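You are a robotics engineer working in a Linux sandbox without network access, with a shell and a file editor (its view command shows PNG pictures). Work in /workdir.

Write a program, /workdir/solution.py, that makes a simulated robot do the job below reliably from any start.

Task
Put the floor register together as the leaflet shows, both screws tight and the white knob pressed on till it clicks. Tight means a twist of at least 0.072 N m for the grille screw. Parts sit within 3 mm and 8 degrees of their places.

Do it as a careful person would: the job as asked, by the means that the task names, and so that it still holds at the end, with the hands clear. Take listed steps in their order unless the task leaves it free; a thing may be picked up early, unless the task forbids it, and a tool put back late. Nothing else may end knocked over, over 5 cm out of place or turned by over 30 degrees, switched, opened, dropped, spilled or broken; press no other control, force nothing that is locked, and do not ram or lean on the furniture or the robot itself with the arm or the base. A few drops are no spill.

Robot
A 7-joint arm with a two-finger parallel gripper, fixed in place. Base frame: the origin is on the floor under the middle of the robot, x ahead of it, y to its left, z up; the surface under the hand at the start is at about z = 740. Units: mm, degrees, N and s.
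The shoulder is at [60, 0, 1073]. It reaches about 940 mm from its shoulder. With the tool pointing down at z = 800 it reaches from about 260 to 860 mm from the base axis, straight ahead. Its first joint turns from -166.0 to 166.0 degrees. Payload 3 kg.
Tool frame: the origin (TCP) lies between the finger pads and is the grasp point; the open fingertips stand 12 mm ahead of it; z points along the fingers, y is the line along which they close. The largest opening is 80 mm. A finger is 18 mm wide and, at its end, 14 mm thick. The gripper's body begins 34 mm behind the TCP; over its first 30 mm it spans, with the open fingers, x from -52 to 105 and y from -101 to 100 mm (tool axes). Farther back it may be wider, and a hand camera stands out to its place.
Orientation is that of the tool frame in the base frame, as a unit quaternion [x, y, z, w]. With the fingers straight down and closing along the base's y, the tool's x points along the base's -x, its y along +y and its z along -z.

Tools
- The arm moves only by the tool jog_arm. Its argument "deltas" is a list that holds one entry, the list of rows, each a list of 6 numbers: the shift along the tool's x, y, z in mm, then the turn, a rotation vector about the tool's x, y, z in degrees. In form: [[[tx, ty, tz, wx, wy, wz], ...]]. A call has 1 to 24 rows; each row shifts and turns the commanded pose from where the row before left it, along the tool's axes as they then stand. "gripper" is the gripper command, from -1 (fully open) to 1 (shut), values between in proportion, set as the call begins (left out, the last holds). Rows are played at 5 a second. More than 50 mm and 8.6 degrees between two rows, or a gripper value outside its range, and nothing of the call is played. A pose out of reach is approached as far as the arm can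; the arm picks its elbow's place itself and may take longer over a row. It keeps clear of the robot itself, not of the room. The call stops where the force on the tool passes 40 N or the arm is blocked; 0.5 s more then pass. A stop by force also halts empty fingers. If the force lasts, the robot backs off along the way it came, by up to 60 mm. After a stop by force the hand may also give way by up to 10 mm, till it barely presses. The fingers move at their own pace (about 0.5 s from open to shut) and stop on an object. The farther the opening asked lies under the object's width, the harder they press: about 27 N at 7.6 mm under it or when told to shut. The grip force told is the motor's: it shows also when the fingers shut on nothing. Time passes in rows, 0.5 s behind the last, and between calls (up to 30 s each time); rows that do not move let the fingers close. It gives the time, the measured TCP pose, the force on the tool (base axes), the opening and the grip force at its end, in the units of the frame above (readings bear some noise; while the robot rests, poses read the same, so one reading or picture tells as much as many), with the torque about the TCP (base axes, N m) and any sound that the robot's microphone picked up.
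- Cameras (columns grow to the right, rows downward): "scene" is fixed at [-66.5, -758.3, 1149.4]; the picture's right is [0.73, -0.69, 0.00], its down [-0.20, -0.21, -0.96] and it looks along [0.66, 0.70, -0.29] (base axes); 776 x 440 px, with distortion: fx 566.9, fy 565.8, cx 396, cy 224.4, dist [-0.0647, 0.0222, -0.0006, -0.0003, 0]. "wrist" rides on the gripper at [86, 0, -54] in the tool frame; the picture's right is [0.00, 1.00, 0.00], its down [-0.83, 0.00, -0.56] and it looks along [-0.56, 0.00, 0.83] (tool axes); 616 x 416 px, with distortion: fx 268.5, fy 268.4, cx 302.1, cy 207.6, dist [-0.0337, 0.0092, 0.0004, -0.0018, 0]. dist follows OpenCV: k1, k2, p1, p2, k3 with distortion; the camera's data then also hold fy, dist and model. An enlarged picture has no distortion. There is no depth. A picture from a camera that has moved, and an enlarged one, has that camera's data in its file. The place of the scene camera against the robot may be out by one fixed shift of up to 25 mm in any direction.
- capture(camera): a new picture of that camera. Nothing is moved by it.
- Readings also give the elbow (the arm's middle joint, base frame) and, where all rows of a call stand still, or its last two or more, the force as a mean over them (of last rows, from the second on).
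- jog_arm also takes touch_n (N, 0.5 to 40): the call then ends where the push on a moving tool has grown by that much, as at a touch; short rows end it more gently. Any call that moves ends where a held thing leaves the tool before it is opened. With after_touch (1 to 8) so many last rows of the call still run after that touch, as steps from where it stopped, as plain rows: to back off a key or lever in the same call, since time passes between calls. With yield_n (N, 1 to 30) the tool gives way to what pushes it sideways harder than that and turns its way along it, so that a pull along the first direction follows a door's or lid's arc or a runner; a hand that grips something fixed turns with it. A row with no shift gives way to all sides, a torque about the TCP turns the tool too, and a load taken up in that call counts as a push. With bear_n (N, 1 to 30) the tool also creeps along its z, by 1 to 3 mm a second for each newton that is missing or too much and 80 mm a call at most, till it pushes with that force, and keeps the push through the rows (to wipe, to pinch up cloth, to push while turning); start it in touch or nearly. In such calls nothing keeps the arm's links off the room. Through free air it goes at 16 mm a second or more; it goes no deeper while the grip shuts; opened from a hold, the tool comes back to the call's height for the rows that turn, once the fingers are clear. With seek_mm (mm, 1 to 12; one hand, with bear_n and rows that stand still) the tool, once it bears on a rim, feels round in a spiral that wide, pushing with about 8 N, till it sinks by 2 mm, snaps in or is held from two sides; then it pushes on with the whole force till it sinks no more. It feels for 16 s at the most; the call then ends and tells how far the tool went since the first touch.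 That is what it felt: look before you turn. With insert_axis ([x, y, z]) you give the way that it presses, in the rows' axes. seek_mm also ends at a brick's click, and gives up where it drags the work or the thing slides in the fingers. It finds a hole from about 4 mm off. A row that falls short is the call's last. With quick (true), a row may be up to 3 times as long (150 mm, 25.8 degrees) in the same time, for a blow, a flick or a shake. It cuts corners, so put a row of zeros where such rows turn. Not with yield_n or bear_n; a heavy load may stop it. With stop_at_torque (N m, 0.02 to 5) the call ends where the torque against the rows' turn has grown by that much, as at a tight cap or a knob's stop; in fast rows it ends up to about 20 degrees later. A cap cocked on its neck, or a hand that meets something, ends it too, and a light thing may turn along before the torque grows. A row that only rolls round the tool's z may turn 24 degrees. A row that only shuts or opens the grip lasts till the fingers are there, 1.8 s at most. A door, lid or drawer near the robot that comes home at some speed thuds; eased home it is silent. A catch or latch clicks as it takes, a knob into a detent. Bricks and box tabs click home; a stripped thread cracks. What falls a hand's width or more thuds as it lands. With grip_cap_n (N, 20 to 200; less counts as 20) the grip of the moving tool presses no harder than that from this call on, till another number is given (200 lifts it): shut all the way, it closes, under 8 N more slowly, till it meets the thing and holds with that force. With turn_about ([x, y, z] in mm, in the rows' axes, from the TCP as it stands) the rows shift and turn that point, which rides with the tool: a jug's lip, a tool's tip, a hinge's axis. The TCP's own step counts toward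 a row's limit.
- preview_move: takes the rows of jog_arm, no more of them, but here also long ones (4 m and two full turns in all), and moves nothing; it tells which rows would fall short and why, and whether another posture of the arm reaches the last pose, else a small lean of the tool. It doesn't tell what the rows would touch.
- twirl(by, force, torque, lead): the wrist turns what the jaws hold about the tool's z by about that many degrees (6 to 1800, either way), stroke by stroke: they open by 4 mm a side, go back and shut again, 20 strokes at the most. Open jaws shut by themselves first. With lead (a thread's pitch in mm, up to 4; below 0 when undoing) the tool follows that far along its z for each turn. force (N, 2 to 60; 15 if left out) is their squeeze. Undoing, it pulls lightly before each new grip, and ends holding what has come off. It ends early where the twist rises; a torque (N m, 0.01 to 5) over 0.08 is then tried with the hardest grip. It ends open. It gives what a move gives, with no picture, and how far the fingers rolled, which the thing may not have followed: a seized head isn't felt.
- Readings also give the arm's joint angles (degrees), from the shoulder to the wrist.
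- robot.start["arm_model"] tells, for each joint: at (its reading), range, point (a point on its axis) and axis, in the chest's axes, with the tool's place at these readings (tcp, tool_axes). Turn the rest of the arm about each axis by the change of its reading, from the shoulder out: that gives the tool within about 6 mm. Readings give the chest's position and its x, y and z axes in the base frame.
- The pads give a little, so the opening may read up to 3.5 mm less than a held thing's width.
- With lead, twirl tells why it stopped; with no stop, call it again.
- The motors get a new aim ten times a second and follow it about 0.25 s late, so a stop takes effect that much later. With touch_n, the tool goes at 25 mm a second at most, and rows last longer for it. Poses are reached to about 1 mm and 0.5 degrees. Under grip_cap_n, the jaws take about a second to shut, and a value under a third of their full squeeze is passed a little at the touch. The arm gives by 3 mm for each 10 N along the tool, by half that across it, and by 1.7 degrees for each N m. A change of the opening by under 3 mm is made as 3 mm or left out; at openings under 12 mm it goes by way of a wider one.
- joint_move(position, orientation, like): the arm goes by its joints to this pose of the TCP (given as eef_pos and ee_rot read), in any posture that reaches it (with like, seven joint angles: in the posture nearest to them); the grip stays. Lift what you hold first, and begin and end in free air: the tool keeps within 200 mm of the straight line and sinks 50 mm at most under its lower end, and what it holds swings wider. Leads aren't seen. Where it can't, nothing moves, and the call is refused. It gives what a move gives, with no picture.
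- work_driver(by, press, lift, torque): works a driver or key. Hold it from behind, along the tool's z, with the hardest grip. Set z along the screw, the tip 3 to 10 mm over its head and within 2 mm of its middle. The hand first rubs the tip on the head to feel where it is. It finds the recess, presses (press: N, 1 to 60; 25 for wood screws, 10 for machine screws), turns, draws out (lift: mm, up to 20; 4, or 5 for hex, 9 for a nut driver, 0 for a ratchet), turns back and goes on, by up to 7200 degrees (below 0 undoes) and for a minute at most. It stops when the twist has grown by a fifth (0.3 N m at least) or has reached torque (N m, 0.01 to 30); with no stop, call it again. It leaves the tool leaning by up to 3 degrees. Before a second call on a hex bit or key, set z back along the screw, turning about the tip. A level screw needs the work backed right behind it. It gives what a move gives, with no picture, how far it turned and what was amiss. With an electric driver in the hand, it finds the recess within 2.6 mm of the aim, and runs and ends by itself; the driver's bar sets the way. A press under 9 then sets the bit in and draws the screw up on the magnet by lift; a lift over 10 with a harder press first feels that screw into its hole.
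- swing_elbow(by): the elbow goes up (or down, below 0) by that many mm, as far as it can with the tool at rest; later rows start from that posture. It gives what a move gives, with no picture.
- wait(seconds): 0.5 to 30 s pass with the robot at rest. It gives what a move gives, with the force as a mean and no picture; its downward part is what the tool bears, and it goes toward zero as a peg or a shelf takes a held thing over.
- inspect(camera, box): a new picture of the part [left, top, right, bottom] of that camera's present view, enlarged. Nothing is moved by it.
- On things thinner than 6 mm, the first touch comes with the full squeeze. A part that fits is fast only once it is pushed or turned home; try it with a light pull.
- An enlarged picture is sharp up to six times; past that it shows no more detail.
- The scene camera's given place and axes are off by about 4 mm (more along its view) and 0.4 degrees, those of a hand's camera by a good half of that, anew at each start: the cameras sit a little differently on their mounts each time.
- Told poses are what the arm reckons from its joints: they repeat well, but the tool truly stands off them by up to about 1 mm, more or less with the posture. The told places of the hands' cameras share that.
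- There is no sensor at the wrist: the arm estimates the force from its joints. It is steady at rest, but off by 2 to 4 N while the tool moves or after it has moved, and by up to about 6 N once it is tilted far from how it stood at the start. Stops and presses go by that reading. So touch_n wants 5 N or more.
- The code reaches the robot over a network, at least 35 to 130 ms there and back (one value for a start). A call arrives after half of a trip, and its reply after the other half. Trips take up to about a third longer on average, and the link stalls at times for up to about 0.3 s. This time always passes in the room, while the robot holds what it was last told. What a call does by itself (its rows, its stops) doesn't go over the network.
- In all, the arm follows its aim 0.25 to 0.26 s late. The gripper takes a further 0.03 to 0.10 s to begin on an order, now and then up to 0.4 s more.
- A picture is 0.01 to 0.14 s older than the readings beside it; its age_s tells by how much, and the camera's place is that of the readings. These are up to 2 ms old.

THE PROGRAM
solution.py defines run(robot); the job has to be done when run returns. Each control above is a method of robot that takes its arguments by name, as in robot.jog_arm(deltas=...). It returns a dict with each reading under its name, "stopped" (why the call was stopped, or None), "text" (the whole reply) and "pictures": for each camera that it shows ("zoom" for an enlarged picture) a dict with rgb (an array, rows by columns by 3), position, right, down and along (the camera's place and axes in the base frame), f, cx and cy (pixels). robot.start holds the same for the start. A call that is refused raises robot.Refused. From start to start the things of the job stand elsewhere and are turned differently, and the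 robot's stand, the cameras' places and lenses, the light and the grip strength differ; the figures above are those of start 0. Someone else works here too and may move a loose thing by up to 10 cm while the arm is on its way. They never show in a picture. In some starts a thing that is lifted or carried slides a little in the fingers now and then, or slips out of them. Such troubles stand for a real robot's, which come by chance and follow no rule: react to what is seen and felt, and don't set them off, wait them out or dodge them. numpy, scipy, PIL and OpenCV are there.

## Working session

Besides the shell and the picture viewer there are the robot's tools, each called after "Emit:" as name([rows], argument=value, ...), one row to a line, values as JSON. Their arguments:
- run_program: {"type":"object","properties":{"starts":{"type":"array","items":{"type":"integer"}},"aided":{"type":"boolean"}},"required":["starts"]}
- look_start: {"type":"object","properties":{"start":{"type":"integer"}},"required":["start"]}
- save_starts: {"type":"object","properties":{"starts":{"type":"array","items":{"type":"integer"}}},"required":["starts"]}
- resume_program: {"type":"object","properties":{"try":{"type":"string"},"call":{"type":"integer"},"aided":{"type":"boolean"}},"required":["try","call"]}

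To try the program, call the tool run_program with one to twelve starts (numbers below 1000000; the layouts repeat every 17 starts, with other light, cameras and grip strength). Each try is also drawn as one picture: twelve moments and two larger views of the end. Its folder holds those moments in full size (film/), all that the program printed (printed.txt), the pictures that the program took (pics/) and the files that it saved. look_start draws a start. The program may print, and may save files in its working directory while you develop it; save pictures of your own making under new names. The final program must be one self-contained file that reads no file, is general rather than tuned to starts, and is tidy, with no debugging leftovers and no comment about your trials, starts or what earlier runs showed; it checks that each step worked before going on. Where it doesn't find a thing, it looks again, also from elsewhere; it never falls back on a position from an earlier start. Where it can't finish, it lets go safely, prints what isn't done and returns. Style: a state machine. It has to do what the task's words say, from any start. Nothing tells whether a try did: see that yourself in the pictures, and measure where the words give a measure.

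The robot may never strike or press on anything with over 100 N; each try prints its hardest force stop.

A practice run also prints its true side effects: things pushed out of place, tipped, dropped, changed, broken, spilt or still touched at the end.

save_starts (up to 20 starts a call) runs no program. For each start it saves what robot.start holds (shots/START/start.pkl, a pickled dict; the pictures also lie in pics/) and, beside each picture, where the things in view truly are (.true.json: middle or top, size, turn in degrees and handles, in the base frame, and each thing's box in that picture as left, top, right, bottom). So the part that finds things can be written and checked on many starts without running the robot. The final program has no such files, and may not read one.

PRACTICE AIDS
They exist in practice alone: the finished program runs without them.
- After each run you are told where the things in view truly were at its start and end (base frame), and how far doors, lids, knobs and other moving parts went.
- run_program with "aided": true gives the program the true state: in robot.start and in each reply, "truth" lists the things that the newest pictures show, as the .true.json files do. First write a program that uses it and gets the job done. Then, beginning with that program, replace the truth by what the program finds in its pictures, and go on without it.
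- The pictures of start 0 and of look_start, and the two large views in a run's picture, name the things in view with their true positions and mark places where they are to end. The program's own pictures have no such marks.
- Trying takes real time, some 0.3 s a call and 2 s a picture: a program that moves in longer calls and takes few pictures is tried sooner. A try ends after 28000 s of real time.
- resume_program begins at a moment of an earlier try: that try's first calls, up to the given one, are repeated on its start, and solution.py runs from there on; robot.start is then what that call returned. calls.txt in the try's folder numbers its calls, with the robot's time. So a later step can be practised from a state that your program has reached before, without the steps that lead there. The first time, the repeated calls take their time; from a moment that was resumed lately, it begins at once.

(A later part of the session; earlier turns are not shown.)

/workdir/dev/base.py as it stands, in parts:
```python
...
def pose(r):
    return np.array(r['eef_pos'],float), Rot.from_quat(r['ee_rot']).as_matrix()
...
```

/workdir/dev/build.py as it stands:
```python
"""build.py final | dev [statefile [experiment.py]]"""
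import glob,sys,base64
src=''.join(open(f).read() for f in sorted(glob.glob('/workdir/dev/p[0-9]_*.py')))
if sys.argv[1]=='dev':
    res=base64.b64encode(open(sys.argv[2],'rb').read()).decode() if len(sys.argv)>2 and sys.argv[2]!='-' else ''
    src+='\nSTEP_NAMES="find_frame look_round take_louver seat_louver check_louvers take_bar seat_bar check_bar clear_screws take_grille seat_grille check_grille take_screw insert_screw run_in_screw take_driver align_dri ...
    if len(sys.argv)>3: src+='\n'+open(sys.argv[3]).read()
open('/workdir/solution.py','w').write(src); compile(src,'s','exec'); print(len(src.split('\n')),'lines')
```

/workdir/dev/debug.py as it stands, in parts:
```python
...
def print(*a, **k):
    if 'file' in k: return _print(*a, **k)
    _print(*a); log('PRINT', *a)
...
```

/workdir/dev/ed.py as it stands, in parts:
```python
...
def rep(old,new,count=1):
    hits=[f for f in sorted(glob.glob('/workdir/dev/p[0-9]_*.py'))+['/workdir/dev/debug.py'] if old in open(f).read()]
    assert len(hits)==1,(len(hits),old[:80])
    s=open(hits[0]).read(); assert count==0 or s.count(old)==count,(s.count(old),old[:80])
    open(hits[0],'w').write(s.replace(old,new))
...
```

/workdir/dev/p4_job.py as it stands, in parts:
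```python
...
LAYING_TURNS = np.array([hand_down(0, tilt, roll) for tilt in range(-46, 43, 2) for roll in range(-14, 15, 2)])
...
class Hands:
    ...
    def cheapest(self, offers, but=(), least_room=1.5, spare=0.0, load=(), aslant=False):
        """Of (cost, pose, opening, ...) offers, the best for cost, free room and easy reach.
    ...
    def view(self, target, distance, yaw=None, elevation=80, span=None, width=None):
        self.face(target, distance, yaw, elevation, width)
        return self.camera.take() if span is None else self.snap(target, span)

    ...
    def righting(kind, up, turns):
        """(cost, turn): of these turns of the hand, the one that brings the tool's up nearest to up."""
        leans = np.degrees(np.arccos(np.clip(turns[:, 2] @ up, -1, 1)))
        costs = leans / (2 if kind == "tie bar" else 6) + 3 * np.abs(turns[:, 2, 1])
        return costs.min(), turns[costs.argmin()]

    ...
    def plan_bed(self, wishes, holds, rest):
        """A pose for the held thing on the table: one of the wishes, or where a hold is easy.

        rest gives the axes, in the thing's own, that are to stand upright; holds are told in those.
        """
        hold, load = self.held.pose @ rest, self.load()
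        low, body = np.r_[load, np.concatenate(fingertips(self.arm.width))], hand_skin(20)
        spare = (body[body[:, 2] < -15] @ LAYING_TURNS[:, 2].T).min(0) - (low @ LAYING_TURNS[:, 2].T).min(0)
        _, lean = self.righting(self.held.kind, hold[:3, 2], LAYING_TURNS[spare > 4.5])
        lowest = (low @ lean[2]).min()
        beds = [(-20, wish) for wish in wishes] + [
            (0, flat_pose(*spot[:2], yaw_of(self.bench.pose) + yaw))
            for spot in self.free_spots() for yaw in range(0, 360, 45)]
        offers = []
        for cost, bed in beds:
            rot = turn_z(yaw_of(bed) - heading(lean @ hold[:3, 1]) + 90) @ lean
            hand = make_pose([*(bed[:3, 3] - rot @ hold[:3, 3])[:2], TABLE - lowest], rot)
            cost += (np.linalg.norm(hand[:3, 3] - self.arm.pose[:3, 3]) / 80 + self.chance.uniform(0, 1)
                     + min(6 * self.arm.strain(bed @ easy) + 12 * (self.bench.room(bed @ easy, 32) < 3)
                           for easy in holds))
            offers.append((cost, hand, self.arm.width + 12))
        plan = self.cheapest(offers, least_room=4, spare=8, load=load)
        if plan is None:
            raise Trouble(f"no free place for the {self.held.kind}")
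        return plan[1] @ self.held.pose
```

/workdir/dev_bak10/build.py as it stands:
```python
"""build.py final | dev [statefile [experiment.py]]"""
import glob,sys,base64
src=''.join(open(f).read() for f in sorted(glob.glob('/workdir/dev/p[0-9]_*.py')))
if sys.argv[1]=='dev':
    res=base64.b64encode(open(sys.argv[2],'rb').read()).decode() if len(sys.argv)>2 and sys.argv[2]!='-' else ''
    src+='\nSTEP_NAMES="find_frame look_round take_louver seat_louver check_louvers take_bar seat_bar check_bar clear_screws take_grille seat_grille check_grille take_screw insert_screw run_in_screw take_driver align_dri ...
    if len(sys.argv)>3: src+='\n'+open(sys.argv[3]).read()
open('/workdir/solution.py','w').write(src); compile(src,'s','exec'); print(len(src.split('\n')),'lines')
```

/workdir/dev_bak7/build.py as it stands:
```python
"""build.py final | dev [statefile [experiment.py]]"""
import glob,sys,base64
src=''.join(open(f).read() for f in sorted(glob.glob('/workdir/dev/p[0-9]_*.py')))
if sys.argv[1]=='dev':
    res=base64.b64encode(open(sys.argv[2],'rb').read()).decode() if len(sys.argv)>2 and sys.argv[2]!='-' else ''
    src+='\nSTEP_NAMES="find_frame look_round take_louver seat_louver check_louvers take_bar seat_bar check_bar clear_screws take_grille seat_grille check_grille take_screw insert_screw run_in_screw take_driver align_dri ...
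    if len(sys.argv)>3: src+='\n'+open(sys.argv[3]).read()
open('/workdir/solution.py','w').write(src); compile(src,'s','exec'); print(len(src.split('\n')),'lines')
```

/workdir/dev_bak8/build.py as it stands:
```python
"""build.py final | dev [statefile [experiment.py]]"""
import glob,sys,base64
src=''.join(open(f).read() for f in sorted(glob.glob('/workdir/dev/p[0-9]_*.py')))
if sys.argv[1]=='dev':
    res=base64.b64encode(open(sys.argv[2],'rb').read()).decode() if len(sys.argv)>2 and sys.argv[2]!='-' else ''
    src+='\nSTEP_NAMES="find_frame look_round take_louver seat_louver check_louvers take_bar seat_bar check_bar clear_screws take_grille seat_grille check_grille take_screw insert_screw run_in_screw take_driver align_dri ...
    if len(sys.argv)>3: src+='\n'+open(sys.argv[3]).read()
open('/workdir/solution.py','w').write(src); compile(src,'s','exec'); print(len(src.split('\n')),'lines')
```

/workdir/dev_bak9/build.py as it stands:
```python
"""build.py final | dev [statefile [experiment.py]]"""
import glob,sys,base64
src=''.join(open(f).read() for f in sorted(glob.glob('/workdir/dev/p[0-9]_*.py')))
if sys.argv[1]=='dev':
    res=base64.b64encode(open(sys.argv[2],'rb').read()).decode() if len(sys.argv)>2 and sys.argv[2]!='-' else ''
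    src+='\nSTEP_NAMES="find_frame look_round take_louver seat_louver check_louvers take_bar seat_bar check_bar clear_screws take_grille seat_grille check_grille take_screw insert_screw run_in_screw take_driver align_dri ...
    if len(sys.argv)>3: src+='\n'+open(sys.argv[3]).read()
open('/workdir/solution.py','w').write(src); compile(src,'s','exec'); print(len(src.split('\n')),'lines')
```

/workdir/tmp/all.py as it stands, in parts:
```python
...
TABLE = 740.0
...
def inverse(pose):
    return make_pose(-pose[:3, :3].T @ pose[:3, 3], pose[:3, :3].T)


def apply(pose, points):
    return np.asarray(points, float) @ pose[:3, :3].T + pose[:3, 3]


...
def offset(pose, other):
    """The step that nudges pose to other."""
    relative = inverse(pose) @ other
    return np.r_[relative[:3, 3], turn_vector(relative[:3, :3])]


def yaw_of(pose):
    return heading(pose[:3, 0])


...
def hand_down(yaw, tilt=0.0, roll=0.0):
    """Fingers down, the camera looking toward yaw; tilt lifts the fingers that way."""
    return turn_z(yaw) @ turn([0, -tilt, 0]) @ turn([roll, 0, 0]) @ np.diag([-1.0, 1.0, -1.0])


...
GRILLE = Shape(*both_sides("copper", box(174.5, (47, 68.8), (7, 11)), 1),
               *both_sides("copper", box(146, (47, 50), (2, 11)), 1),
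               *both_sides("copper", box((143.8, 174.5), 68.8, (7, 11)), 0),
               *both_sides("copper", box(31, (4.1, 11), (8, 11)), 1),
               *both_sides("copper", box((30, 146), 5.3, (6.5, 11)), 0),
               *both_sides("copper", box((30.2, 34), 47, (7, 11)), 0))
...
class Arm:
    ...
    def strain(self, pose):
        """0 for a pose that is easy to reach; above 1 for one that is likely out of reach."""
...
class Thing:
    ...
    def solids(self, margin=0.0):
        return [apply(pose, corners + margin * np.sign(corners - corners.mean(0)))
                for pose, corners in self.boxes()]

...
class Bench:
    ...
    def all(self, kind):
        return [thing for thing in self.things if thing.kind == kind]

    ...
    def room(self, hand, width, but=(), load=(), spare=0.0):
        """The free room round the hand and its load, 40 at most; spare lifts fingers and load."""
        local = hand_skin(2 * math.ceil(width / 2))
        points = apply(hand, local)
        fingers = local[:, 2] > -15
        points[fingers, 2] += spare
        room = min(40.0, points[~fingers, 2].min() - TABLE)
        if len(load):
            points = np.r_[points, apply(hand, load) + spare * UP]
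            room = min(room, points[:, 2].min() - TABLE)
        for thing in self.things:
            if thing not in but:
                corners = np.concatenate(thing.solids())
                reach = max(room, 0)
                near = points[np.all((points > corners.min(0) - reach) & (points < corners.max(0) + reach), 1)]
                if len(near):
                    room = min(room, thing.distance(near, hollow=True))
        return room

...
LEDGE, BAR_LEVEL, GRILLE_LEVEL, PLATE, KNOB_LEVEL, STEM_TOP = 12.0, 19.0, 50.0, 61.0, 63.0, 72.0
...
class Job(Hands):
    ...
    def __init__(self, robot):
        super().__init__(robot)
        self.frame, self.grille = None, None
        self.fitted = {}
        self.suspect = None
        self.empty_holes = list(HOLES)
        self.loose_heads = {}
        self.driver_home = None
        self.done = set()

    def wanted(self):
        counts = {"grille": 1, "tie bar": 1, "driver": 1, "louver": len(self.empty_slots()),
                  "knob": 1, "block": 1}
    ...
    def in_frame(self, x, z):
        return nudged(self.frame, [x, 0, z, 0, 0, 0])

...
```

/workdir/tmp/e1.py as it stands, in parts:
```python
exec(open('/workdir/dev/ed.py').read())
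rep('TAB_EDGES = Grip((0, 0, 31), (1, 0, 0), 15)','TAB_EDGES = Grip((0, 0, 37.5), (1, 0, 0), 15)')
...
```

```bash
cd /workdir && cat dev/p7_driver.py dev/p9_run.py
```

```text
    # -- tightening

    def plan_driver(self, driver):
        """(cost, grasp, opening): a grip on the handle with the hand leaning toward the tip."""
        grasps = [(tilt, make_pose(apply(driver.pose, [4, 0, 0]), hand_down(yaw_of(driver.pose) + 180, tilt)))
                  for tilt in (-40, -32, -24, -12)]
        return self.cheapest([(0.3 * (40 + tilt) + abs(width - 46) / 6, grasp, width) for tilt, grasp in grasps
                              for width in (46, 41) if self.arm.strain(grasp) < 0.9], [driver])

    def take_driver(self):
        driver = self.need("driver")[0]
        picture = self.view(apply(driver.pose, DRIVER.middle), 230, span=125, width=50)
        self.refit(driver, DRIVER_CAPS, [picture], least=0.4)
        if self.driver_home is None:
            self.driver_home = driver.pose
        plan = self.plan_driver(driver)
        if plan is None:
            raise self.lose(driver, "the driver does not lie handy")
        _, grasp, width = plan
        self.travel(raised(grasp, 60), width)
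        self.take_hold(driver, grasp, (28, 36))
        self.centre_hold()
        self.arm.rise(30, step=5)
        return self.align_driver

    def driver_tip(self):
        return apply(self.held.pose, [TIPS["driver"], 0, 0])

    def over(self, point, yaw):
        """The upright hand with the driver's tip at the point."""
        return make_pose(point - hand_down(yaw) @ self.driver_tip(), hand_down(yaw))

    def prop_driver(self, hand):
        """Lowers the leaning driver's tip onto the table; it may swivel before a touch is felt."""
        self.travel(raised(hand, 25))
        self.arm.feel(-33 * UP, 5)

    def feel_table(self):
        """Lowers the upright driver's tip onto the table; tells how far it went."""
        before = self.arm.height
        if not self.arm.feel(-55 * UP, 5):
            raise Trouble("the driver does not meet the table")
        return before - self.arm.height

    def align_driver(self):
        """Props the tip on the table and turns the hand until the driver lines up with it."""
        arm = self.arm
        offers = []
        for spot in self.free_spots():
            edge = max(0, box_gaps(TABLE_TOP, apply(inverse(self.bench.pose), spot)) + 240)
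            for aside in (45, 60, 90, 120, -60, -90):
                yaw = heading(spot) + aside
                cost = (np.linalg.norm(spot - arm.pose[:3, 3]) / 150 + abs(aside - 70) / 90 + edge / 40
                        + 6 * arm.strain(self.over(spot, yaw)) + self.chance.uniform(0, 0.5))
                offers.append((cost, self.propped(spot, yaw, 20, 20 + self.slant()), 34, spot, yaw))
        plan = self.cheapest(offers, least_room=20)
        if plan is None:
            raise Trouble("no free place to prop the driver")
        spot, yaw = plan[3:]
        for _ in range(4):
            slant = self.slant()
            if abs(slant) > MOST_SLANT:
                lean = math.copysign(20, slant)
                self.prop_driver(self.propped(spot, yaw, lean, lean + slant))
                arm.go(make_pose(arm.aim[:3, 3], hand_down(yaw, lean * 0.93)), turn_step=3)
                self.swivelled(0)
                arm.rise(25, step=5)
            self.travel(self.over(spot + 25 * UP, yaw))
            self.feel_table()
            # So light a touch counts only when it is felt again at the same height.
            for _ in range(3):
                if self.feel_table() < 2:
                    break
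            self.tip_is_at(spot, UP)
            arm.rise(45)
            self.measure_bit()
            if abs(self.slant()) <= MOST_SLANT:
                return self.tighten_screw
        raise Trouble("the driver does not line up with the fingers")

    def measure_bit(self):
        """Finds the driver's tip against the table; the handle stays between the pads."""
        hand, length = self.arm.pose, self.driver_tip()[2]
        picture = self.snap(apply(hand, [0, 0, length]), 52)
        fit = best_fit(fit_shape(BIT, [picture], hand @ make_pose([x, 0, length], turn([0, -90, 0])),
                                 (0, 1.5, 1, 0, 0, 0), 1.5, slack=0.3) for x in np.arange(-27, 28, 1.5))
        if fit.score < 0.5:
            raise Trouble("the driver's tip is not in sight")
        tip = apply(inverse(hand), fit.pose[:3, 3])
        self.held.pose = make_pose(tip - TIPS["driver"] * unit(tip), turn([0, -90, 0]) @ turn_onto(
            [1, 0, 0], turn([0, 90, 0]) @ tip))
        log("bit", tip, self.driver_tip(), self.slant())

    def tighten_screw(self):
        arm, x = self.arm, self.nearest(self.loose_heads)
        top = self.loose_heads[x]
        plan = self.cheapest([(abs(aside - 70) / 30, self.over(top, heading(top) + aside), 34,
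                               heading(top) + aside) for aside in range(-30, 151, 20)], least_room=10)
        if plan is None:
            raise Trouble("no room for the driver at the screw")
        yaw = plan[3]
        self.travel(self.over(top + 28 * UP, yaw))
        fit = fit_shape(HEAD, [self.snap(top, 22)], make_pose(top - 2 * UP, turn([0, 90, 0])),
                        (0, 3, 3, 0, 0, 0), 4, DRIVER.placed(arm.pose @ self.held.pose))
        if self.drive(x, fit.pose[:3, 3] + 2 * UP if fit.score > 0.6 else top, yaw):
            del self.loose_heads[x]
        return self.align_driver if self.loose_heads else self.return_driver

    def drive(self, x, top, yaw):
        """Works the driver on the head whose top is there; tells whether the screw is tight."""
        arm = self.arm
        arm.settle(self.over(top + 11 * UP, yaw), (0.6, 0.5, 1.5), touch_n=10)
        arm.feel(-16 * UP, 5)
        log("touch over top", self.tip() - top)
        tight = False
        if abs(self.tip()[2] - top[2] + 1.5) < 3.5:
            arm.settle(self.over(top + 6 * UP, yaw), (0.6, 0.5, 1.5))
            arm.do("work_driver", by=1800, press=10, lift=4, torque=TIGHT)
            log("tip height", self.tip() - self.hole(x))
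            seated = self.hole(x, HEAD_HEIGHT)[2]
            tight = "twist" in str(arm.reply["stopped"]) and self.tip()[2] < seated + 1
            sunk = arm.reply.get("turned", 0) / 360 * THREAD_PITCH
            self.loose_heads[x][2] = max(top[2] - sunk, seated)
        arm.rise(25, step=5)
        arm.unwind()
        return tight

    def lay_driver(self):
        """Props the tip where it lay, and swings the handle down onto the table."""
        arm = self.arm
        tip, yaw = apply(self.home, [TIPS["driver"], 0, 0]), yaw_of(self.home) + 180
        tip[2] = TABLE
        slant = self.slant()
        self.prop_driver(self.propped(tip, yaw, -40 - slant, -40))
        arm.go(*[self.propped(tip, yaw, lean, -40)
                 for lean in np.linspace(-40 - slant, -80, 12)], touch_n=25)
        self.swivelled(40)
        arm.feel(-20 * UP, 12)
        self.let_go(44, 60)

    def return_driver(self):
        self.lay_driver()
        picture = self.view(apply(self.home, DRIVER.middle), 230, span=125, width=50)
        fit = fit_shape(DRIVER_CAPS, [picture], self.home, FLAT, 10)
        if fit.score > 0.4 and self.at_home(fit.pose):
            self.bench.add("driver", fit.pose)
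            self.stray = None

    def at_home(self, driver_pose):
        home = driver_pose if self.driver_home is None else self.driver_home
        return (np.linalg.norm(apply(driver_pose, DRIVER.middle) - apply(home, DRIVER.middle)) < 25
                and angle_between(driver_pose[:3, 0], home[:3, 0]) < 15)

    # -- knob

    def plan_knob(self, knob):
        return self.cheapest([(abs(aside - 20) / 60, make_pose(knob.place + 16 * UP, hand_down(
            heading(knob.place) + aside)), 36) for aside in range(-90, 181, 15)], [knob])

    def take_knob(self):
        knob = self.need("knob")[0]
        plan = self.plan_knob(knob)
        if plan is None:
            raise self.lose(knob, "the knob does not stand handy")
        self.travel(raised(plan[1], 65), width=36)
        self.refit(knob, KNOB, [self.close_up(KNOB, knob.pose, 14)], (8, 8, 0, 0, 0, 0), least=0.45)
        self.take_hold(knob, make_pose(knob.place + 16 * UP, plan[1][:3, :3]), (16, 22))
        self.held.pose = make_pose(self.held.pose[:3, 3] * [1, 0, 1], np.diag([-1.0, 1.0, -1.0]))
        self.arm.rise(25)
        return self.set_knob_on

    def set_knob_on(self):
        arm, stem, spread = self.arm, self.bar_seat(0), (0.7, 0.5, 2.5, 0, 1, 0)
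        yaw = min((yaw_of(stem) + aside for aside in (0, 180)),
                  key=lambda yaw: arm.strain(make_pose(stem[:3, 3], hand_down(yaw))))
        self.travel(self.hand_for(flat_pose(*stem[:2, 3], yaw, TABLE + 100)))
        for along, aside in ((0, 0), (0, 0), (1, 0), (-1, 0), (0, 0.8), (0, -0.8)):
            arm.go(self.hand_for(flat_pose(*stem[:2, 3], yaw, TABLE + 92)), step=6)
            picture = self.snap(apply(stem, [0, 0, 68]), 36)
            self.check_hold(KNOB_FOOT, picture, spread, 4, 0.55)
            fit = best_fit(fit_shape(STEM_END, [picture], nudged(stem, [x, y, 0, 0, 0, 0]),
                                     (1.5, 1, 0, 0, 0, 0), 1.5, slack=0.3)
                           for x in (0, 1.5, -1.5, 3, -3) for y in (0, 1.2, -1.2))
            if fit.score > 0.55:
                stem = fit.pose
            place = apply(stem, [along, aside, STEM_TOP - BAR_LEVEL])
            arm.settle(self.hand_for(flat_pose(*place[:2], yaw, place[2] + 5)), (0.5, 0.5, 1))
            arm.feel(-15 * UP, 8, step=1)
            log("knob", self.tip() - place)
            if self.tip()[2] < place[2] - 4:
                break
            self.tip_is_at(place, UP)
            spread = (2.5, 0.5, 0.3, 0, 1, 0)
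        else:
            raise Trouble("the knob does not go onto the stem")
        self.let_go(36, 30)
        return self.press_knob

    def press_knob(self):
        """Presses the knob home with the shut fingertips, harder each time, until it clicks."""
        arm, place = self.arm, self.stray.place
        home = make_pose([*place[:2], TABLE + KNOB_LEVEL + KNOB_HEIGHT + TIP_REACH],
                         hand_down(heading(place) + wrap(yaw_of(self.frame) - heading(place) - 45, 180) + 45))
        self.travel(raised(home, 30), width=0)
        for force, step in ((28, 1.2), (38, 1.2), (40, 3)):
            arm.settle(raised(home, 11), (0.7, 0.7, 1.5), touch_n=12)
            arm.feel(-28 * UP, force, step)
            arm.go(raised(home, 14), step=5)
            if any("snap" in sound for sound in arm.sounds):
                self.note_fitted("knob", flat_pose(*place[:2], 0, TABLE + KNOB_LEVEL))
                return
        raise Trouble("the knob does not click")

    def finish(self):
        """Takes the hand well clear of the register."""
        self.face(self.in_frame(0, PLATE)[:3, 3], 300, yaw_of(self.bench.pose) + 90, 60, 60)
        self.done.add("job")

    # -- things that fell, were moved or lie awkwardly

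    def note_fitted(self, kind, seat):
        self.stray = None
        if kind == "louver":
            self.fitted[round(offset(self.frame, seat)[0])] = self.bench.add("fitted louver", seat)
        else:
            self.bench.add(kind, seat)
            self.done.add(kind)

    def seat_of(self, thing):
        """The seat that a louver, the tie bar or the grille lies in, or None."""
        seats = {"louver": [self.in_frame(x, LEDGE) for x in self.empty_slots()],
                 "tie bar": [self.bar_seat(0), self.bar_seat(180)],
                 "grille": [self.grille_seat(0), self.grille_seat(180)]}.get(thing.kind, [])
        limits = {"louver": (3.5, 3.5, 4, 4, 14, 3), "tie bar": (4.5, 4.5, 5, 12, 2, 2),
                  "grille": (2.8, 2.8, 2.5, 1.5, 0.8, 1)}
        return next((seat for seat in seats
                     if np.all(np.abs(offset(seat, thing.pose)) < limits[thing.kind])), None)

    def lies_handy(self, thing):
        """Whether the thing's own step can take it as it lies; a pose near level is made level."""
        kind, pose = thing.kind, thing.pose
        if kind == "tie bar" and abs(pose[2, 1]) > 0.95 and apply(pose, BAR.middle)[2] < TABLE + 6:
            rot = turn_onto(pose[:3, 1], np.sign(pose[2, 1]) * UP) @ pose[:3, :3]
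            thing.pose = make_pose(np.r_[apply(pose, BAR.middle)[:2], TABLE + 2] - rot @ BAR.middle, rot)
            return False
        level = TABLE + STAND_FLOOR * (kind == "tie bar" and pose[2, 3] > TABLE + 3)
        usual = nudged(flat_pose(*pose[:2, 3], yaw_of(pose), level),
                       DRIVER_LIE if kind == "driver" else np.zeros(6))
        miss = np.abs(offset(usual, pose)[2:5])
        if np.any(miss > LEANS.get(kind, (3.5, 8, 5))):
            return False
        if kind == "tie bar":
            thing.pose = make_pose(usual[:3, 3], pose[:3, :3])
        elif kind != "louver" or np.all(miss < (1.2, 2, 2)):
            thing.pose = usual
        if kind == "driver" and not self.loose_heads:
            return self.at_home(usual)
        plan = {"louver": self.plan_louver, "tie bar": self.plan_bar, "grille": self.plan_grille,
                "driver": self.plan_driver, "knob": self.plan_knob}[kind]
        return self.bench.all("frame")[0].distance(thing.place[None]) > 0 and plan(thing) is not None

    def find_stray(self):
        thing, kind = self.stray, self.stray.kind
        if kind == "screw" and self.grille is not None:
            for x in self.empty_holes:
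                if np.linalg.norm((self.hole(x) - thing.place)[:2]) < 12:
                    top = self.measure_head(self.hole(x))
                    if top is not None:
                        return self.note_screw(x, top)
        pose = self.search(kind, thing.place)
        if pose is None:
            self.stray = None
            raise Trouble(f"the {kind} is nowhere in sight")
        thing.pose = pose
        seat = self.seat_of(thing)
        if seat is not None and (kind != "tie bar" or self.bar_seated()):
            return self.note_fitted(kind, seat)
        if kind == "knob" and np.linalg.norm(offset(self.in_frame(0, KNOB_LEVEL + 3), pose)[:3] / [3.5, 3.5, 5]) < 1:
            return self.press_knob
        if kind != "screw" and (not self.lies_handy(thing) or thing.setbacks > 2):
            return self.take_stray
        self.bench.things.append(thing)
        self.stray = None
        return None

    @contextlib.contextmanager
    def minding_stray(self):
        """For so long the stray thing, having been seen, counts as standing in the way."""
        self.bench.things.append(self.stray)
        try:
            yield
        finally:
            self.bench.forget(self.stray)

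    def stroke_stray(self, stroke, opening):
        arm = self.arm
        with self.minding_stray():
            self.travel(raised(stroke[0], 45), opening)
        if not arm.feel(-39 * UP, 8, step=3):
            arm.feel(-6 * UP, 8)
            for start, end in zip(stroke, stroke[1:]):
                if arm.feel(end[:3, 3] - start[:3, 3], 15, step=3):
                    break
        self.back_out(50, step=6)

    def push_stray(self):
        self.stroke_stray(*self.plan_push(self.stray))

    def take_stray(self):
        thing = self.stray
        plan = self.plan_topple(thing) if thing.kind == "louver" and thing.setbacks < 3 else None
        if plan:
            thing.setbacks += 1
            return self.stroke_stray(*plan)
        plan = self.plan_rescue(thing) or self.plan_rescue(thing, (0, 18, -18))
        if plan is None:
            return self.push_stray
        _, hand, opening, thing.pose, grip = plan
        with self.minding_stray():
            direct = thing.kind == "tie bar" and self.plan_seating(inverse(hand) @ thing.pose)
            unready = direct and self.unseated_louver() is not None
        if unready and apply(thing.pose, BAR.middle)[2] < TABLE + 20:
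            self.bench.things.append(thing)
            self.stray = None
            return self.check_louvers
        lane = self.way_in(hand, opening)
        with self.minding_stray():
            self.travel(shifted(hand, LANE * lane + 3 * UP), opening)
        grounded = apply(hand, np.concatenate(fingertips(opening)))[:, 2].min() < TABLE + 1
        self.pinch(thing, hand, (max(grip.width - 4.5, 0.4), grip.width + 3.5), 0, 2.5 * grounded, lane)
        self.centre_hold(grip.point, grip.across)
        self.back_out(25, step=4)
        return self.seat_bar if direct and not unready else self.lay_stray

    def lay_stray(self):
        wishes, holds = [], [make_pose([0, 0, 18], hand_down(side)) for side in (0, 180)]
        rest = np.eye(4)
        if self.held.kind == "driver":
            holds = [make_pose([4, 0, 16], hand_down(180, -40))]
            wishes = [] if self.at_home(self.home) else [self.driver_home]
        elif self.by_tab_edges():
            side = np.sign(self.held.pose[2, 1])
            rest = make_pose([0, 0, 0], turn([90 * side, 0, 0]))
            holds = [make_pose([0, 41 * side, 14], hand_down(90 * side, -48))]
        self.put_down(self.plan_bed(wishes, holds, rest))

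    # -- the state machine

    def next_task(self):
        """The step with which the empty hand goes on; None when nothing is left."""
        if self.bench is None:
            return self.find_frame
        for due, step in (
                (not self.bench.all("leaflet"), self.look_round),
                (self.stray, self.find_stray),
                (self.suspect, self.clear_slot),
                (self.empty_slots(), self.take_louver),
                ("tie bar" not in self.done, self.check_louvers),
                ("grille" not in self.done, self.check_bar),
                (len(self.empty_holes) == len(HOLES), self.check_grille),
                (any(self.proud(x) > 3.6 for x in self.loose_heads), self.run_in_screw),
                (self.empty_holes, self.take_screw),
                (self.loose_heads, self.take_driver),
                ("knob" not in self.done, self.take_knob),
                ("job" not in self.done, self.finish)):
            if due:
                return step
        return None

    def progress(self):
        return (len(self.fitted), len(self.done), len(self.empty_holes), len(self.loose_heads),
                self.stray.kind if self.stray else None)

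    def undone(self):
        left = [f"{len(self.empty_slots())} louvers"] * bool(self.empty_slots())
        left += [f"the {kind}" for kind in ("tie bar", "grille", "knob") if kind not in self.done]
        left += [f"{len(self.empty_holes)} screws to put in"] * bool(self.empty_holes)
        left += [f"{len(self.loose_heads)} screws to tighten"] * bool(self.loose_heads)
        return left + ([f"the {self.stray.kind} to find or put in its place"] if self.stray else [])

    def put_back(self):
        if self.held.kind == "driver" and abs(self.slant()) < 60:
            self.lay_driver()
        elif self.held.kind == "screw":
            self.put_down(self.screw_bed())
        else:
            self.put_down(self.home)

    def recover(self, trouble, put_back):
        """Frees the hand after a setback, and notes whether it still holds its thing."""
        arm = self.arm
        for _ in range(3):
            try:
                arm.rest()
                arm.aim = arm.pose
                if self.held and arm.width < self.least_width:
                    self.held, self.stray = None, Thing(self.held.kind, arm.pose @ self.held.pose)
                if not self.held and arm.width > 2 and arm.reply["finger_force"] > 5:
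                    arm.grip(arm.width + 12)
                with contextlib.suppress(OutOfReach):
                    if arm.height < 250:
                        self.back_out(25 if self.held else 50, step=6)
                if isinstance(trouble, OutOfReach):
                    self.untangle()
                if self.held and put_back:
                    self.put_back()
                    if arm.twisted():
                        self.untangle()
                return
            except (Trouble, self.robot.Refused) as further:
                print(f"recover: {further}")
                trouble = further

    def give_up(self):
        """Puts back what the hand holds; failing that, lowers it until it rests, and lets go."""
        self.recover(None, put_back=True)
        if self.held:
            with contextlib.suppress(Trouble, self.robot.Refused):
                self.arm.feel((TIP_REACH - self.arm.height) * UP, 12, step=3)
                self.let_go(self.arm.width + 12, 60)

    def work(self, step):
        """Runs the steps. After trouble a step with a thing in hand is tried once more."""
        visits = collections.Counter()
        while step:
            stage, carrying = (step.__name__, self.progress()), bool(self.held)
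            if all(self.progress()[:4] != seen[1][:4] for seen in visits):
                self.mishaps = []
            visits[stage] += 1
            if visits[stage] > MOST_VISITS:
                return self.give_up()
            try:
                step = step() or self.next_task()
            except (Trouble, self.robot.Refused) as trouble:
                print(f"{step.__name__}: {trouble}")
                if not carrying:
                    self.mishaps.append(self.arm.pose)
                    if not isinstance(trouble, OutOfReach):
                        self.mishaps.append(nudged(self.arm.pose, [0, 0, 0, 0, 0, 180]))
                self.recover(trouble, put_back=not carrying or visits[stage] % 2 == 0)
                if not self.held:
                    step = self.next_task()
                elif not carrying:
                    step = self.lay_stray


def run(robot):
    job = Job(robot)
    job.work(job.find_frame)
    if job.undone():
        print("Not done:", ", ".join(job.undone()))
```

```bash
cd /workdir && cp -r dev dev_bak11 && python3 - <<'E'
import re,glob
for f in sorted(glob.glob('dev/p[0-9]_*.py')):
    s=open(f).read()
    t=''.join(l for l in s.splitlines(True) if not re.match(r'\s*log\(',l))
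    if t!=s: open(f,'w').write(t)
for f in sorted(glob.glob('dev/p[0-9]_*.py')):
    for i,l in enumerate(open(f),1):
        if len(l.rstrip('\n'))>110: print(f,i,len(l)-1,l,end='')
E
cat dev/lint.py; python3 dev/lint.py | grep -v "undefined log"; python3 -m pyflakes --version
```

```text
dev/p3_arm.py 292 111                 near = points[np.all((points > corners.min(0) - reach) & (points < corners.max(0) + reach), 1)]
dev/p4_job.py 62 111 LAYING_TURNS = np.array([hand_down(0, tilt, roll) for tilt in range(-46, 43, 2) for roll in range(-14, 15, 2)])
dev/p4_job.py 407 113         return best.pose if best.score > (0.72 if best.score and best.pose[2, 3] > TABLE + 25 else 0.6) else None
dev/p4_job.py 448 112                                    for tone in ("copper", "brass", "dark")], 0) > 0.78) for picture in pictures]
dev/p5_steps.py 69 112         for x, y, least in ((0, 0, 0.7), (-380, -150, 0.68), (380, -150, 0.65), (-300, -250, 0.6), (0, 0, 0.5)):
dev/p5_steps.py 235 111         return self.cheapest([(cost, seat @ inverse(hold), 24, seat) for cost, seat in seats], [self.stray], 3)
dev/p6_screws.py 61 114         tilt = min((0, -20, 15, -40), key=lambda t: abs((hand_down(0, t) @ hold[:3, 0])[2] + 0.15) + abs(t) / 150)
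dev/p6_screws.py 70 111                 cost = np.linalg.norm(spot - self.arm.pose[:3, 3]) / 60 + 6 * self.arm.strain(hand) + shade / 8
dev/p6_screws.py 146 114             picture = self.view(apply(seat, GRILLE.middle), 300, yaw_of(self.bench.pose) + 90, elevation, 195, 60)
dev/p7_driver.py 7 111         return self.cheapest([(0.3 * (40 + tilt) + abs(width - 46) / 6, grasp, width) for tilt, grasp in grasps
dev/p9_run.py 60 117         if kind == "knob" and np.linalg.norm(offset(self.in_frame(0, KNOB_LEVEL + 3), pose)[:3] / [3.5, 3.5, 5]) < 1:
import ast,builtins,glob,re,collections
src=''.join(open(f).read() for f in sorted(glob.glob('/workdir/dev/p[0-9]_*.py'))); tree=ast.parse(src)
import symtable
top=symtable.symtable(src,'s','exec'); defined={s.get_name() for s in top.get_symbols() if s.is_assigned() or s.is_imported() or s.is_namespace()}
def walk(t):
    for s in t.get_symbols():
        if s.is_global() and s.is_referenced() and s.get_name() not in defined and not hasattr(builtins,s.get_name()): print('undefined',s.get_name(),'in',t.get_name())
        if t.get_type()=='function' and s.is_local() and not s.is_referenced() and not s.get_name().startswith(('_','.')) and s.get_name()!='self' and not any(s.get_name() in [q.get_name() for q in c.get_symbols()] for c in t.get_children()): print('unused local',s.get_name(),'in',t.get_name())
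    for c in t.get_children(): walk(c)
walk(top)
words=collections.Counter(re.findall(r'\w+',src))
names=defined|{n.name for n in ast.walk(tree) if isinstance(n,ast.FunctionDef)}
print('used once:',[n for n in names if words[n]==1])
stored={n.attr for n in ast.walk(tree) if isinstance(n,ast.Attribute) and isinstance(n.ctx,ast.Store)}|{n.name for n in ast.walk(tree) if isinstance(n,ast.FunctionDef)}|{n.target.id for n in ast.walk(tree) if isinstance(n,ast.AnnAssign)}
print('unknown attrs:',{n.attr for n in ast.walk(tree) if isinstance(n,ast.Attribute) and (getattr(n.value,'id',0) in('self','arm','bench','camera','job') or getattr(n.value,'attr',0) in('arm','bench','camera')) and n.attr not in stored})
print('long lines',sum(len(l)>110 for l in src.split('\n')),'of',src.count('\n'))
unused local angles in drum
unused local areas in speck
unused local pose in placed
unused local at in genexpr
unused local points in fit_shape
unused local tone in filling
unused local core in filling
unused local hiders in __init__
unused local yaw in stencil
unused local band in search
unused local tones in search
unused local width in fingertips
unused local roll in unwind
unused local pose in boxes
unused local margin in solids
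unused local points in gaps
unused local kind in all
unused local things in forget
unused local but in hiders
unused local margin in hiders
unused local point in hides
unused local eye in hides
unused local opening in route
unused local load in route
unused local at in route
unused local margin in close_up
unused local margin in lookalikes
unused local picture in locate_knob
unused local place in three_views
unused local span in three_views
unused local half in spines
unused local wide in search_long
unused local pictures in fit_near
unused local place in fit_near
unused local half in fit_near
unused local skews in plan_rescue
unused local edge in plan_topple
unused local floor in plan_topple
unused local rot in plan_topple
unused local tips in plan_push
unused local rot in plan_push
unused local wood in measure_frame
unused local hold in plan_seating
unused local y in find_screws
used once: []
unknown attrs: {'TONES'}
long lines 11 of 2741
python3.13: No module named pyflakes
```

```bash
cd /workdir && cat dev/ed.py && python3 - <<'E'
exec(open('/workdir/dev/ed.py').read())
rep('''                corners = np.concatenate(thing.solids())
                reach = max(room, 0)
                near = points[np.all((points > corners.min(0) - reach) & (points < corners.max(0) + reach), 1)]
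''','''                corners = np.concatenate(thing.solids())
                low, high = corners.min(0) - max(room, 0), corners.max(0) + max(room, 0)
                near = points[np.all((points > low) & (points < high), 1)]
''')
rep('''LAYING_TURNS = np.array([hand_down(0, tilt, roll) for tilt in range(-46, 43, 2) for roll in range(-14, 15, 2)])
''','''LAYING_TURNS = np.array([hand_down(0, tilt, roll)
                         for tilt in range(-46, 43, 2) for roll in range(-14, 15, 2)])
''')
rep('''        return best.pose if best.score > (0.72 if best.score and best.pose[2, 3] > TABLE + 25 else 0.6) else None
''','''        least = 0.72 if best.score and best.pose[2, 3] > TABLE + 25 else 0.6
        return best.pose if best.score > least else None
''')
rep('''                                   for tone in ("copper", "brass", "dark")], 0) > 0.78) for picture in pictures]
''','''                                   for tone in ("copper", "brass", "dark")], 0) > 0.78)
                   for picture in pictures]
''')
rep('''        for x, y, least in ((0, 0, 0.7), (-380, -150, 0.68), (380, -150, 0.65), (-300, -250, 0.6), (0, 0, 0.5)):
''','''        for x, y, least in ((0, 0, 0.7), (-380, -150, 0.68), (380, -150, 0.65), (-300, -250, 0.6),
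                            (0, 0, 0.5)):
''')
rep('''        return self.cheapest([(cost, seat @ inverse(hold), 24, seat) for cost, seat in seats], [self.stray], 3)
''','''        offers = [(cost, seat @ inverse(hold), 24, seat) for cost, seat in seats]
        return self.cheapest(offers, [self.stray], 3)
''')
rep('''        tilt = min((0, -20, 15, -40), key=lambda t: abs((hand_down(0, t) @ hold[:3, 0])[2] + 0.15) + abs(t) / 150)
''','''        tilt = min((0, -20, 15, -40),
                   key=lambda tilt: abs((hand_down(0, tilt) @ hold[:3, 0])[2] + 0.15) + abs(tilt) / 150)
''')
rep('''                cost = np.linalg.norm(spot - self.arm.pose[:3, 3]) / 60 + 6 * self.arm.strain(hand) + shade / 8
''','''                cost = (np.linalg.norm(spot - self.arm.pose[:3, 3]) / 60 + 6 * self.arm.strain(hand)
                        + shade / 8)
''')
rep('''            picture = self.view(apply(seat, GRILLE.middle), 300, yaw_of(self.bench.pose) + 90, elevation, 195, 60)
''','''            picture = self.view(apply(seat, GRILLE.middle), 300, yaw_of(self.bench.pose) + 90, elevation,
                                span=195, width=60)
''')
rep('''        return self.cheapest([(0.3 * (40 + tilt) + abs(width - 46) / 6, grasp, width) for tilt, grasp in grasps
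                              for width in (46, 41) if self.arm.strain(grasp) < 0.9], [driver])
''','''        offers = [(0.3 * (40 + tilt) + abs(width - 46) / 6, grasp, width)
                  for tilt, grasp in grasps for width in (46, 41) if self.arm.strain(grasp) < 0.9]
        return self.cheapest(offers, [driver])
''')
rep('''        if kind == "knob" and np.linalg.norm(offset(self.in_frame(0, KNOB_LEVEL + 3), pose)[:3] / [3.5, 3.5, 5]) < 1:
''','''        off_stem = offset(self.in_frame(0, KNOB_LEVEL + 3), pose)[:3]
        if kind == "knob" and np.linalg.norm(off_stem / [3.5, 3.5, 5]) < 1:
''')
rep('''        _, lean = self.righting(self.held.kind, hold[:3, 2], LAYING_TURNS[spare > 4.5])
''','''        _, lean = self.righting(self.held.kind, hold[:3, 2], LAYING_TURNS[spare >= min(4.5, spare.max())])
''')
rep('''        self.driver_home = None
        self.done = set()
''','''        self.driver_home = None
        self.done = set()
        # A fit or a plan that has nothing to go by ends in a ValueError.
        self.troubles = (Trouble, robot.Refused, ValueError)
''')
rep('''            except (Trouble, self.robot.Refused) as further:''','''            except self.troubles as further:''')
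rep('''contextlib.suppress(Trouble, self.robot.Refused)''','''contextlib.suppress(*self.troubles)''')
rep('''            except (Trouble, self.robot.Refused) as trouble:''','''            except self.troubles as trouble:''')
E
python3 dev/lint.py | grep -v "unused local"; cat dev/debug.py
```

```text
import glob
def rep(old,new,count=1):
    hits=[f for f in sorted(glob.glob('/workdir/dev/p[0-9]_*.py'))+['/workdir/dev/debug.py'] if old in open(f).read()]
    assert len(hits)==1,(len(hits),old[:80])
    s=open(hits[0]).read(); assert count==0 or s.count(old)==count,(s.count(old),old[:80])
    open(hits[0],'w').write(s.replace(old,new))
def between(start,end,new):
    hits=[f for f in sorted(glob.glob('/workdir/dev/p[0-9]_*.py')) if start in open(f).read()]
    assert len(hits)==1,(len(hits),start)
    s=open(hits[0]).read(); i=s.index(start); j=s.index(end,i+1) if end else len(s)
    open(hits[0],'w').write(s[:i]+new+s[j:])
used once: []
unknown attrs: {'TONES'}
long lines 0 of 2753


# ======== dev only
import io, os, pickle, base64, time, sys, traceback
np.set_printoptions(precision=2, suppress=True, linewidth=200)
DBG = dict(n=0, calls=0, t=0, truth={}, pics=0)
INJECT = {}; WILD = 0
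INJ = dict(held=None, left=None, rng=np.random.default_rng())
def inject(f, kw):
    job = DBG.get('job'); held = job and job.held
    if not held or not INJECT: return None
    if held is not INJ['held']:
        p, most, far = INJECT.get(held.kind, (0, 0, 0))
        INJ.update(held=held, left=INJ['rng'].uniform(15, far) if most > 0 and INJ['rng'].random() < p else None)
    if INJ['left'] is None or 'touch_n' in kw or 'gripper' in kw: return None
    rows = kw['deltas'][0]; run = np.cumsum(np.linalg.norm(np.array(rows)[:, :3], axis=1))
    if run[-1] < INJ['left']: INJ['left'] -= run[-1]; return None
    f(deltas=[rows[:int(np.argmax(run >= INJ['left'])) + 1]]); INJ['left'] = None
    g = INJ['rng']
    if g.random() < WILD:
        r = f(deltas=[[[0] * 6] * 2]); R = Rotation.from_quat(r['ee_rot']).as_matrix(); w = g.uniform(-1, 1, 3) * [45, 40, 0]
        f(deltas=[[[*(R.T @ UP * g.uniform(25, 40)), 0, 0, 0]] * 2 + [[0, 0, 0, *(w / 8)]] * 8]); DBG['calls'] += 2; log('WILD', w)
    p, most, far = INJECT[held.kind]; INJECT[held.kind] = (p, most - 1, far)
    f(deltas=[[[0] * 6] * 3], gripper=1 - (job.arm.width + 14) / 40); r = f(deltas=[[[0] * 6] * 3], gripper=1.0); DBG['calls'] += 2
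    return dict(r, stopped='the held thing left the tool (injected)')
class Spy:
    def __init__(s, r): s.r = r; s.start = r.start; s.Refused = r.Refused
    def __getattr__(s, name):
        f = getattr(s.r, name)
        def call(**kw):
            r = (inject(f, kw) if name == 'jog_arm' else None) or f(**kw); DBG['calls'] += 1; DBG['t'] = r.get('time_s', DBG['t'])
            if name in ('capture', 'inspect'): DBG['pics'] += 1
            if r.get('truth'): DBG['truth'] = r['truth']
            if r.get('stopped') or r.get('heard') or name in ('twirl', 'work_driver'):
                log('   ', name, {k: v for k, v in kw.items() if k != 'deltas'}, '->', r.get('stopped'), r.get('heard') or '', np.array(r['eef_pos']), 'F', np.array(r['ft_force']), 'w', r['grip_width'], r['text'].split('time_s')[0][:400] + ' ... ' + ' | '.join(l for l in r['text'].split('\n')[1:] if l.split(':')[0] not in ('eef_pos', 'ee_rot', 'ft_force', 'grip_width', 'elbow', 'chest position', 'chest axes')) if name != 'jog_arm' else '')
            return r
        return call
LOG = open('log.txt', 'w')
def log(*a):
    print(f"[{DBG['calls']} {DBG['t']:.0f}s]", *a, file=LOG, flush=True)
_print = print
def print(*a, **k):
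    if 'file' in k: return _print(*a, **k)
    _print(*a); log('PRINT', *a)
_fit = fit_shape
PENDING = {}
def report_fit(who, f, shape, pictures, guess, hiders):
    name = next((k for k, v in globals().items() if v is shape), '?')
    DBG['n'] += 1
    log(f"  fit#{DBG['n']} {name} {who} d", offset(guess, f.pose), f'score {f.score:.2f} n {f.count} at', f.pose[:3, 3], f'{yaw_of(f.pose):.1f}')
    if who not in ('find', 'find_leaflet', '<listcomp>'):
        ims = []
        for p in pictures:
            im = np.clip(np.exp(p.logs) - 6, 0, 255); im = (255 * (im / 255) ** 0.7).astype(np.uint8)[:, :, ::-1].copy()
            for tone, pts, px, n in shape.outline(p, f.pose, list(hiders)):
                for q in px: im[int(round(q[1])), int(round(q[0]))] = (0, 255, 0)
            ims.append(cv2.resize(im[::-1, ::-1], (616, 416)) if abs(im.shape[0] - 416) > 3 else np.pad(im[::-1, ::-1], ((0, 4), (0, 4), (0, 0)))[:416, :616])
        cv2.imwrite(f"fit{DBG['n']:03d}_{name}.jpg", np.hstack(ims), [1, 92])
def fit_shape(shape, pictures, guess, spread, reach, hiders=(), slack=0.4):
    f = _fit(shape, pictures, guess, spread, reach, hiders, slack); who = sys._getframe(1).f_code.co_name
    if who in QUIET: PENDING[id(f)] = (f, shape, pictures, guess, hiders)
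    else: report_fit(who, f, shape, pictures, guess, hiders)
    return f
_best = best_fit
def best_fit(fits):
    fits = list(fits); f = _best(fits)
    who = sys._getframe(1).f_code.co_name; hit = [v for v in PENDING.values() if v[0].pose is f.pose]
    if who == 'locate_knob' and PENDING: hit = [(f, KNOB_BODY, [v[2][0] for v in list(PENDING.values())[:3]], f.pose, ())]
    if hit: report_fit(who + str([round(float(g), 2) for g in sorted([g.score for g in fits], reverse=True)[:5]]), *hit[0])
    PENDING.clear(); return f
QUIET = ('<genexpr>', 'fit_at', 'locate_knob', 'fit_by_sight_lines')
_lk = Hands.locate_knob
def locate_knob(s, place):
    r = _lk(s, place); B = inverse(s.bench.pose); log('   locate_knob', apply(B, place), '->', None if r is None else (apply(B, r[:3, 3]), (B @ r)[:3, 2])); return r
Hands.locate_knob = locate_knob
_settle = Arm.settle
def settle(s, goal, *a, **k):
    c = DBG['calls']; _settle(s, goal, *a, **k); log('   settle', DBG['calls'] - c, 'miss', offset(s.pose, goal), 'aim', offset(s.pose, s.aim)[:3], 'j', np.array(s.reply['joint angles']).round())
Arm.settle = settle
_feel = Arm.feel
def feel(s, shift, *a, **k):
    r = _feel(s, shift, *a, **k); log('   feel', np.array(shift), r, 'h', round(s.height, 2), 'aim', offset(s.pose, s.aim)[:3], 'F', s.reply['ft_force']); return r
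Arm.feel = feel
_grip = Arm.grip
def grip(s, w):
    r = _grip(s, w); log('   grip', w, '->', r, s.reply['finger_force']); return r
Arm.grip = grip
_check = Hands.check_hold
def check_hold(s, *a, **k):
    _check(s, *a, **k); log('   held', s.held.kind, s.held.pose[:3, 3], 'x', s.held.pose[:3, 0] * 57.3, 'y', s.held.pose[:3, 1] * 57.3)
Hands.check_hold = check_hold
_loc = Job.locate_screw
def locate_screw(s, place):
    r = _loc(s, place); log('   locate', apply(inverse(s.bench.pose), place), '->', None if r is None else (apply(inverse(s.bench.pose), r[:3, 3]), r[:3, 0])); return r
Job.locate_screw = locate_screw
_search = Hands.search
def search(s, kind, place):
    r = _search(s, kind, place); B = inverse(s.bench.pose)
    log('SEARCH', kind, apply(B, place), '->', None if r is None else (apply(B, r[:3, 3]), 'x', (B @ r)[:3, 0], 'z', (B @ r)[:3, 2]),
        [(apply(B, t.get('centre', t.get('top'))), t.get('yaw')) for t in DBG['truth'] if kind in t['name'] and np.linalg.norm((np.array(t.get('centre', t.get('top'))) - (place if r is None else r[:3, 3]))[:2]) < 120]); return r
Hands.search = search
_survey = Hands.survey
def survey(s):
    _survey(s); log('SURVEY', [(t.kind, *apply(inverse(s.bench.pose), t.place)[:2].round().astype(int).tolist(), round(wrap(yaw_of(t.pose) - yaw_of(s.bench.pose)))) for t in s.bench.things[2:]])
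Hands.survey = survey
class Keep(pickle.Pickler):
    def persistent_id(s, o): return (id(o), o.kind, o.pose.tolist()) if isinstance(o, Thing) else None
class Unkeep(pickle.Unpickler):
    def persistent_load(s, p): return vars(s).setdefault('things', {}).setdefault(p[0], Thing(p[1], np.array(p[2])))
def snapshot(job, name):
    cam = {k: v for k, v in vars(job.camera).items() if k not in ('robot', 'arm')}
    cam['shot'] = {k: (v if k != 'rgb' else v.shape) for k, v in cam['shot'].items()}
    st = {k: v for k, v in vars(job).items() if k not in ('robot', 'arm', 'camera', 'bench')}
    bench = job.bench and (job.bench.pose, job.bench.things)
    with open(f"state{DBG['calls']}.pkl", 'wb') as f:
        Keep(f).dump(dict(step=name, cam=cam, st=st, bench=bench, aim=job.arm.aim, shoulder=job.arm.shoulder, calls=DBG['calls'], new=1))
def wrap_step(name):
    f = getattr(Job, name)
    def step(job):
        log('STEP', name); DBG['step'] = name; DBG['job'] = job; snapshot(job, name)
        try: return f(job)
        except Trouble as e: log('TROUBLE', name, e); raise
    step.__name__ = name; setattr(Job, name, step)
for _n in STEP_NAMES:
    if hasattr(Job, _n): wrap_step(_n)
_run = run
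def restore(robot, S):
    job = Job.__new__(Job); job.robot = robot
    job.arm = Arm.__new__(Arm); job.arm.robot = robot; job.arm.sounds = []; job.arm.caution = 1.0; job.arm.take(robot.start); job.arm.aim = S['aim']; job.arm.shoulder = S['shoulder']; job.arm.wrist_range = (-209, 119)
    job.camera = Camera.__new__(Camera); vars(job.camera).update(S['cam'], robot=robot, arm=job.arm); job.camera.shot['rgb'] = np.zeros(job.camera.shot['rgb'], np.uint8)
    vars(job).update(FRESH); vars(job).update(S['st'])
    job.bench = Bench(S['bench'][0]); job.bench.things = S['bench'][1]
    DBG['calls'] = S['calls']
    return job
def run(robot):
    robot = Spy(robot); t0 = time.time()
    try:
        if RESUME:
            S = Unkeep(io.BytesIO(base64.b64decode(RESUME))).load(); job = restore(robot, S)
            if 'experiment' in globals(): experiment(job)
            else: job.work(getattr(job, S['step'])); print('undone', job.undone())
        else: _run(robot)
    except Exception:
        log(traceback.format_exc()); _print(traceback.format_exc()[-900:])
    _print(f"calls {DBG['calls']} pics {DBG['pics']} sim {DBG['t']:.0f}s real {time.time() - t0:.0f}s cpu {time.process_time():.0f}s")
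_take = Camera.take
TAKES = []
def take(s, *a, **k):
    p = _take(s, *a, **k)
    TAKES.append(dict(call=DBG['calls'], pose=p.pose, tint=p.tint, hiders=p.hiders, hand=s.arm.pose, width=s.arm.width, mount=s.mount, who=sys._getframe(1).f_code.co_name, step=DBG.get('step')))
    pickle.dump(TAKES, open('takes.pkl', 'wb')); return p
Camera.take = take
```

```bash
cd /workdir && python3 dev/build.py final && python3 -c "import solution; print('ok')" && grep -n "log(\|print(\|open(" solution.py
```

```text
2754 lines
ok
228:        self.logs = np.log(cv2.GaussianBlur(shot["rgb"].astype(np.float32), (0, 0), 0.7) + 6)
254:                level = 1.2 * np.log(np.clip(3 * (red - green), 0, red) + 10)
1493:            evidence += facing ** 3 * np.clip(np.log(rough / 0.09 + 1e-3), -2, 1)
2713:                print(f"recover: {further}")
2737:                print(f"{step.__name__}: {trouble}")
2753:        print("Not done:", ", ".join(job.undone()))
```

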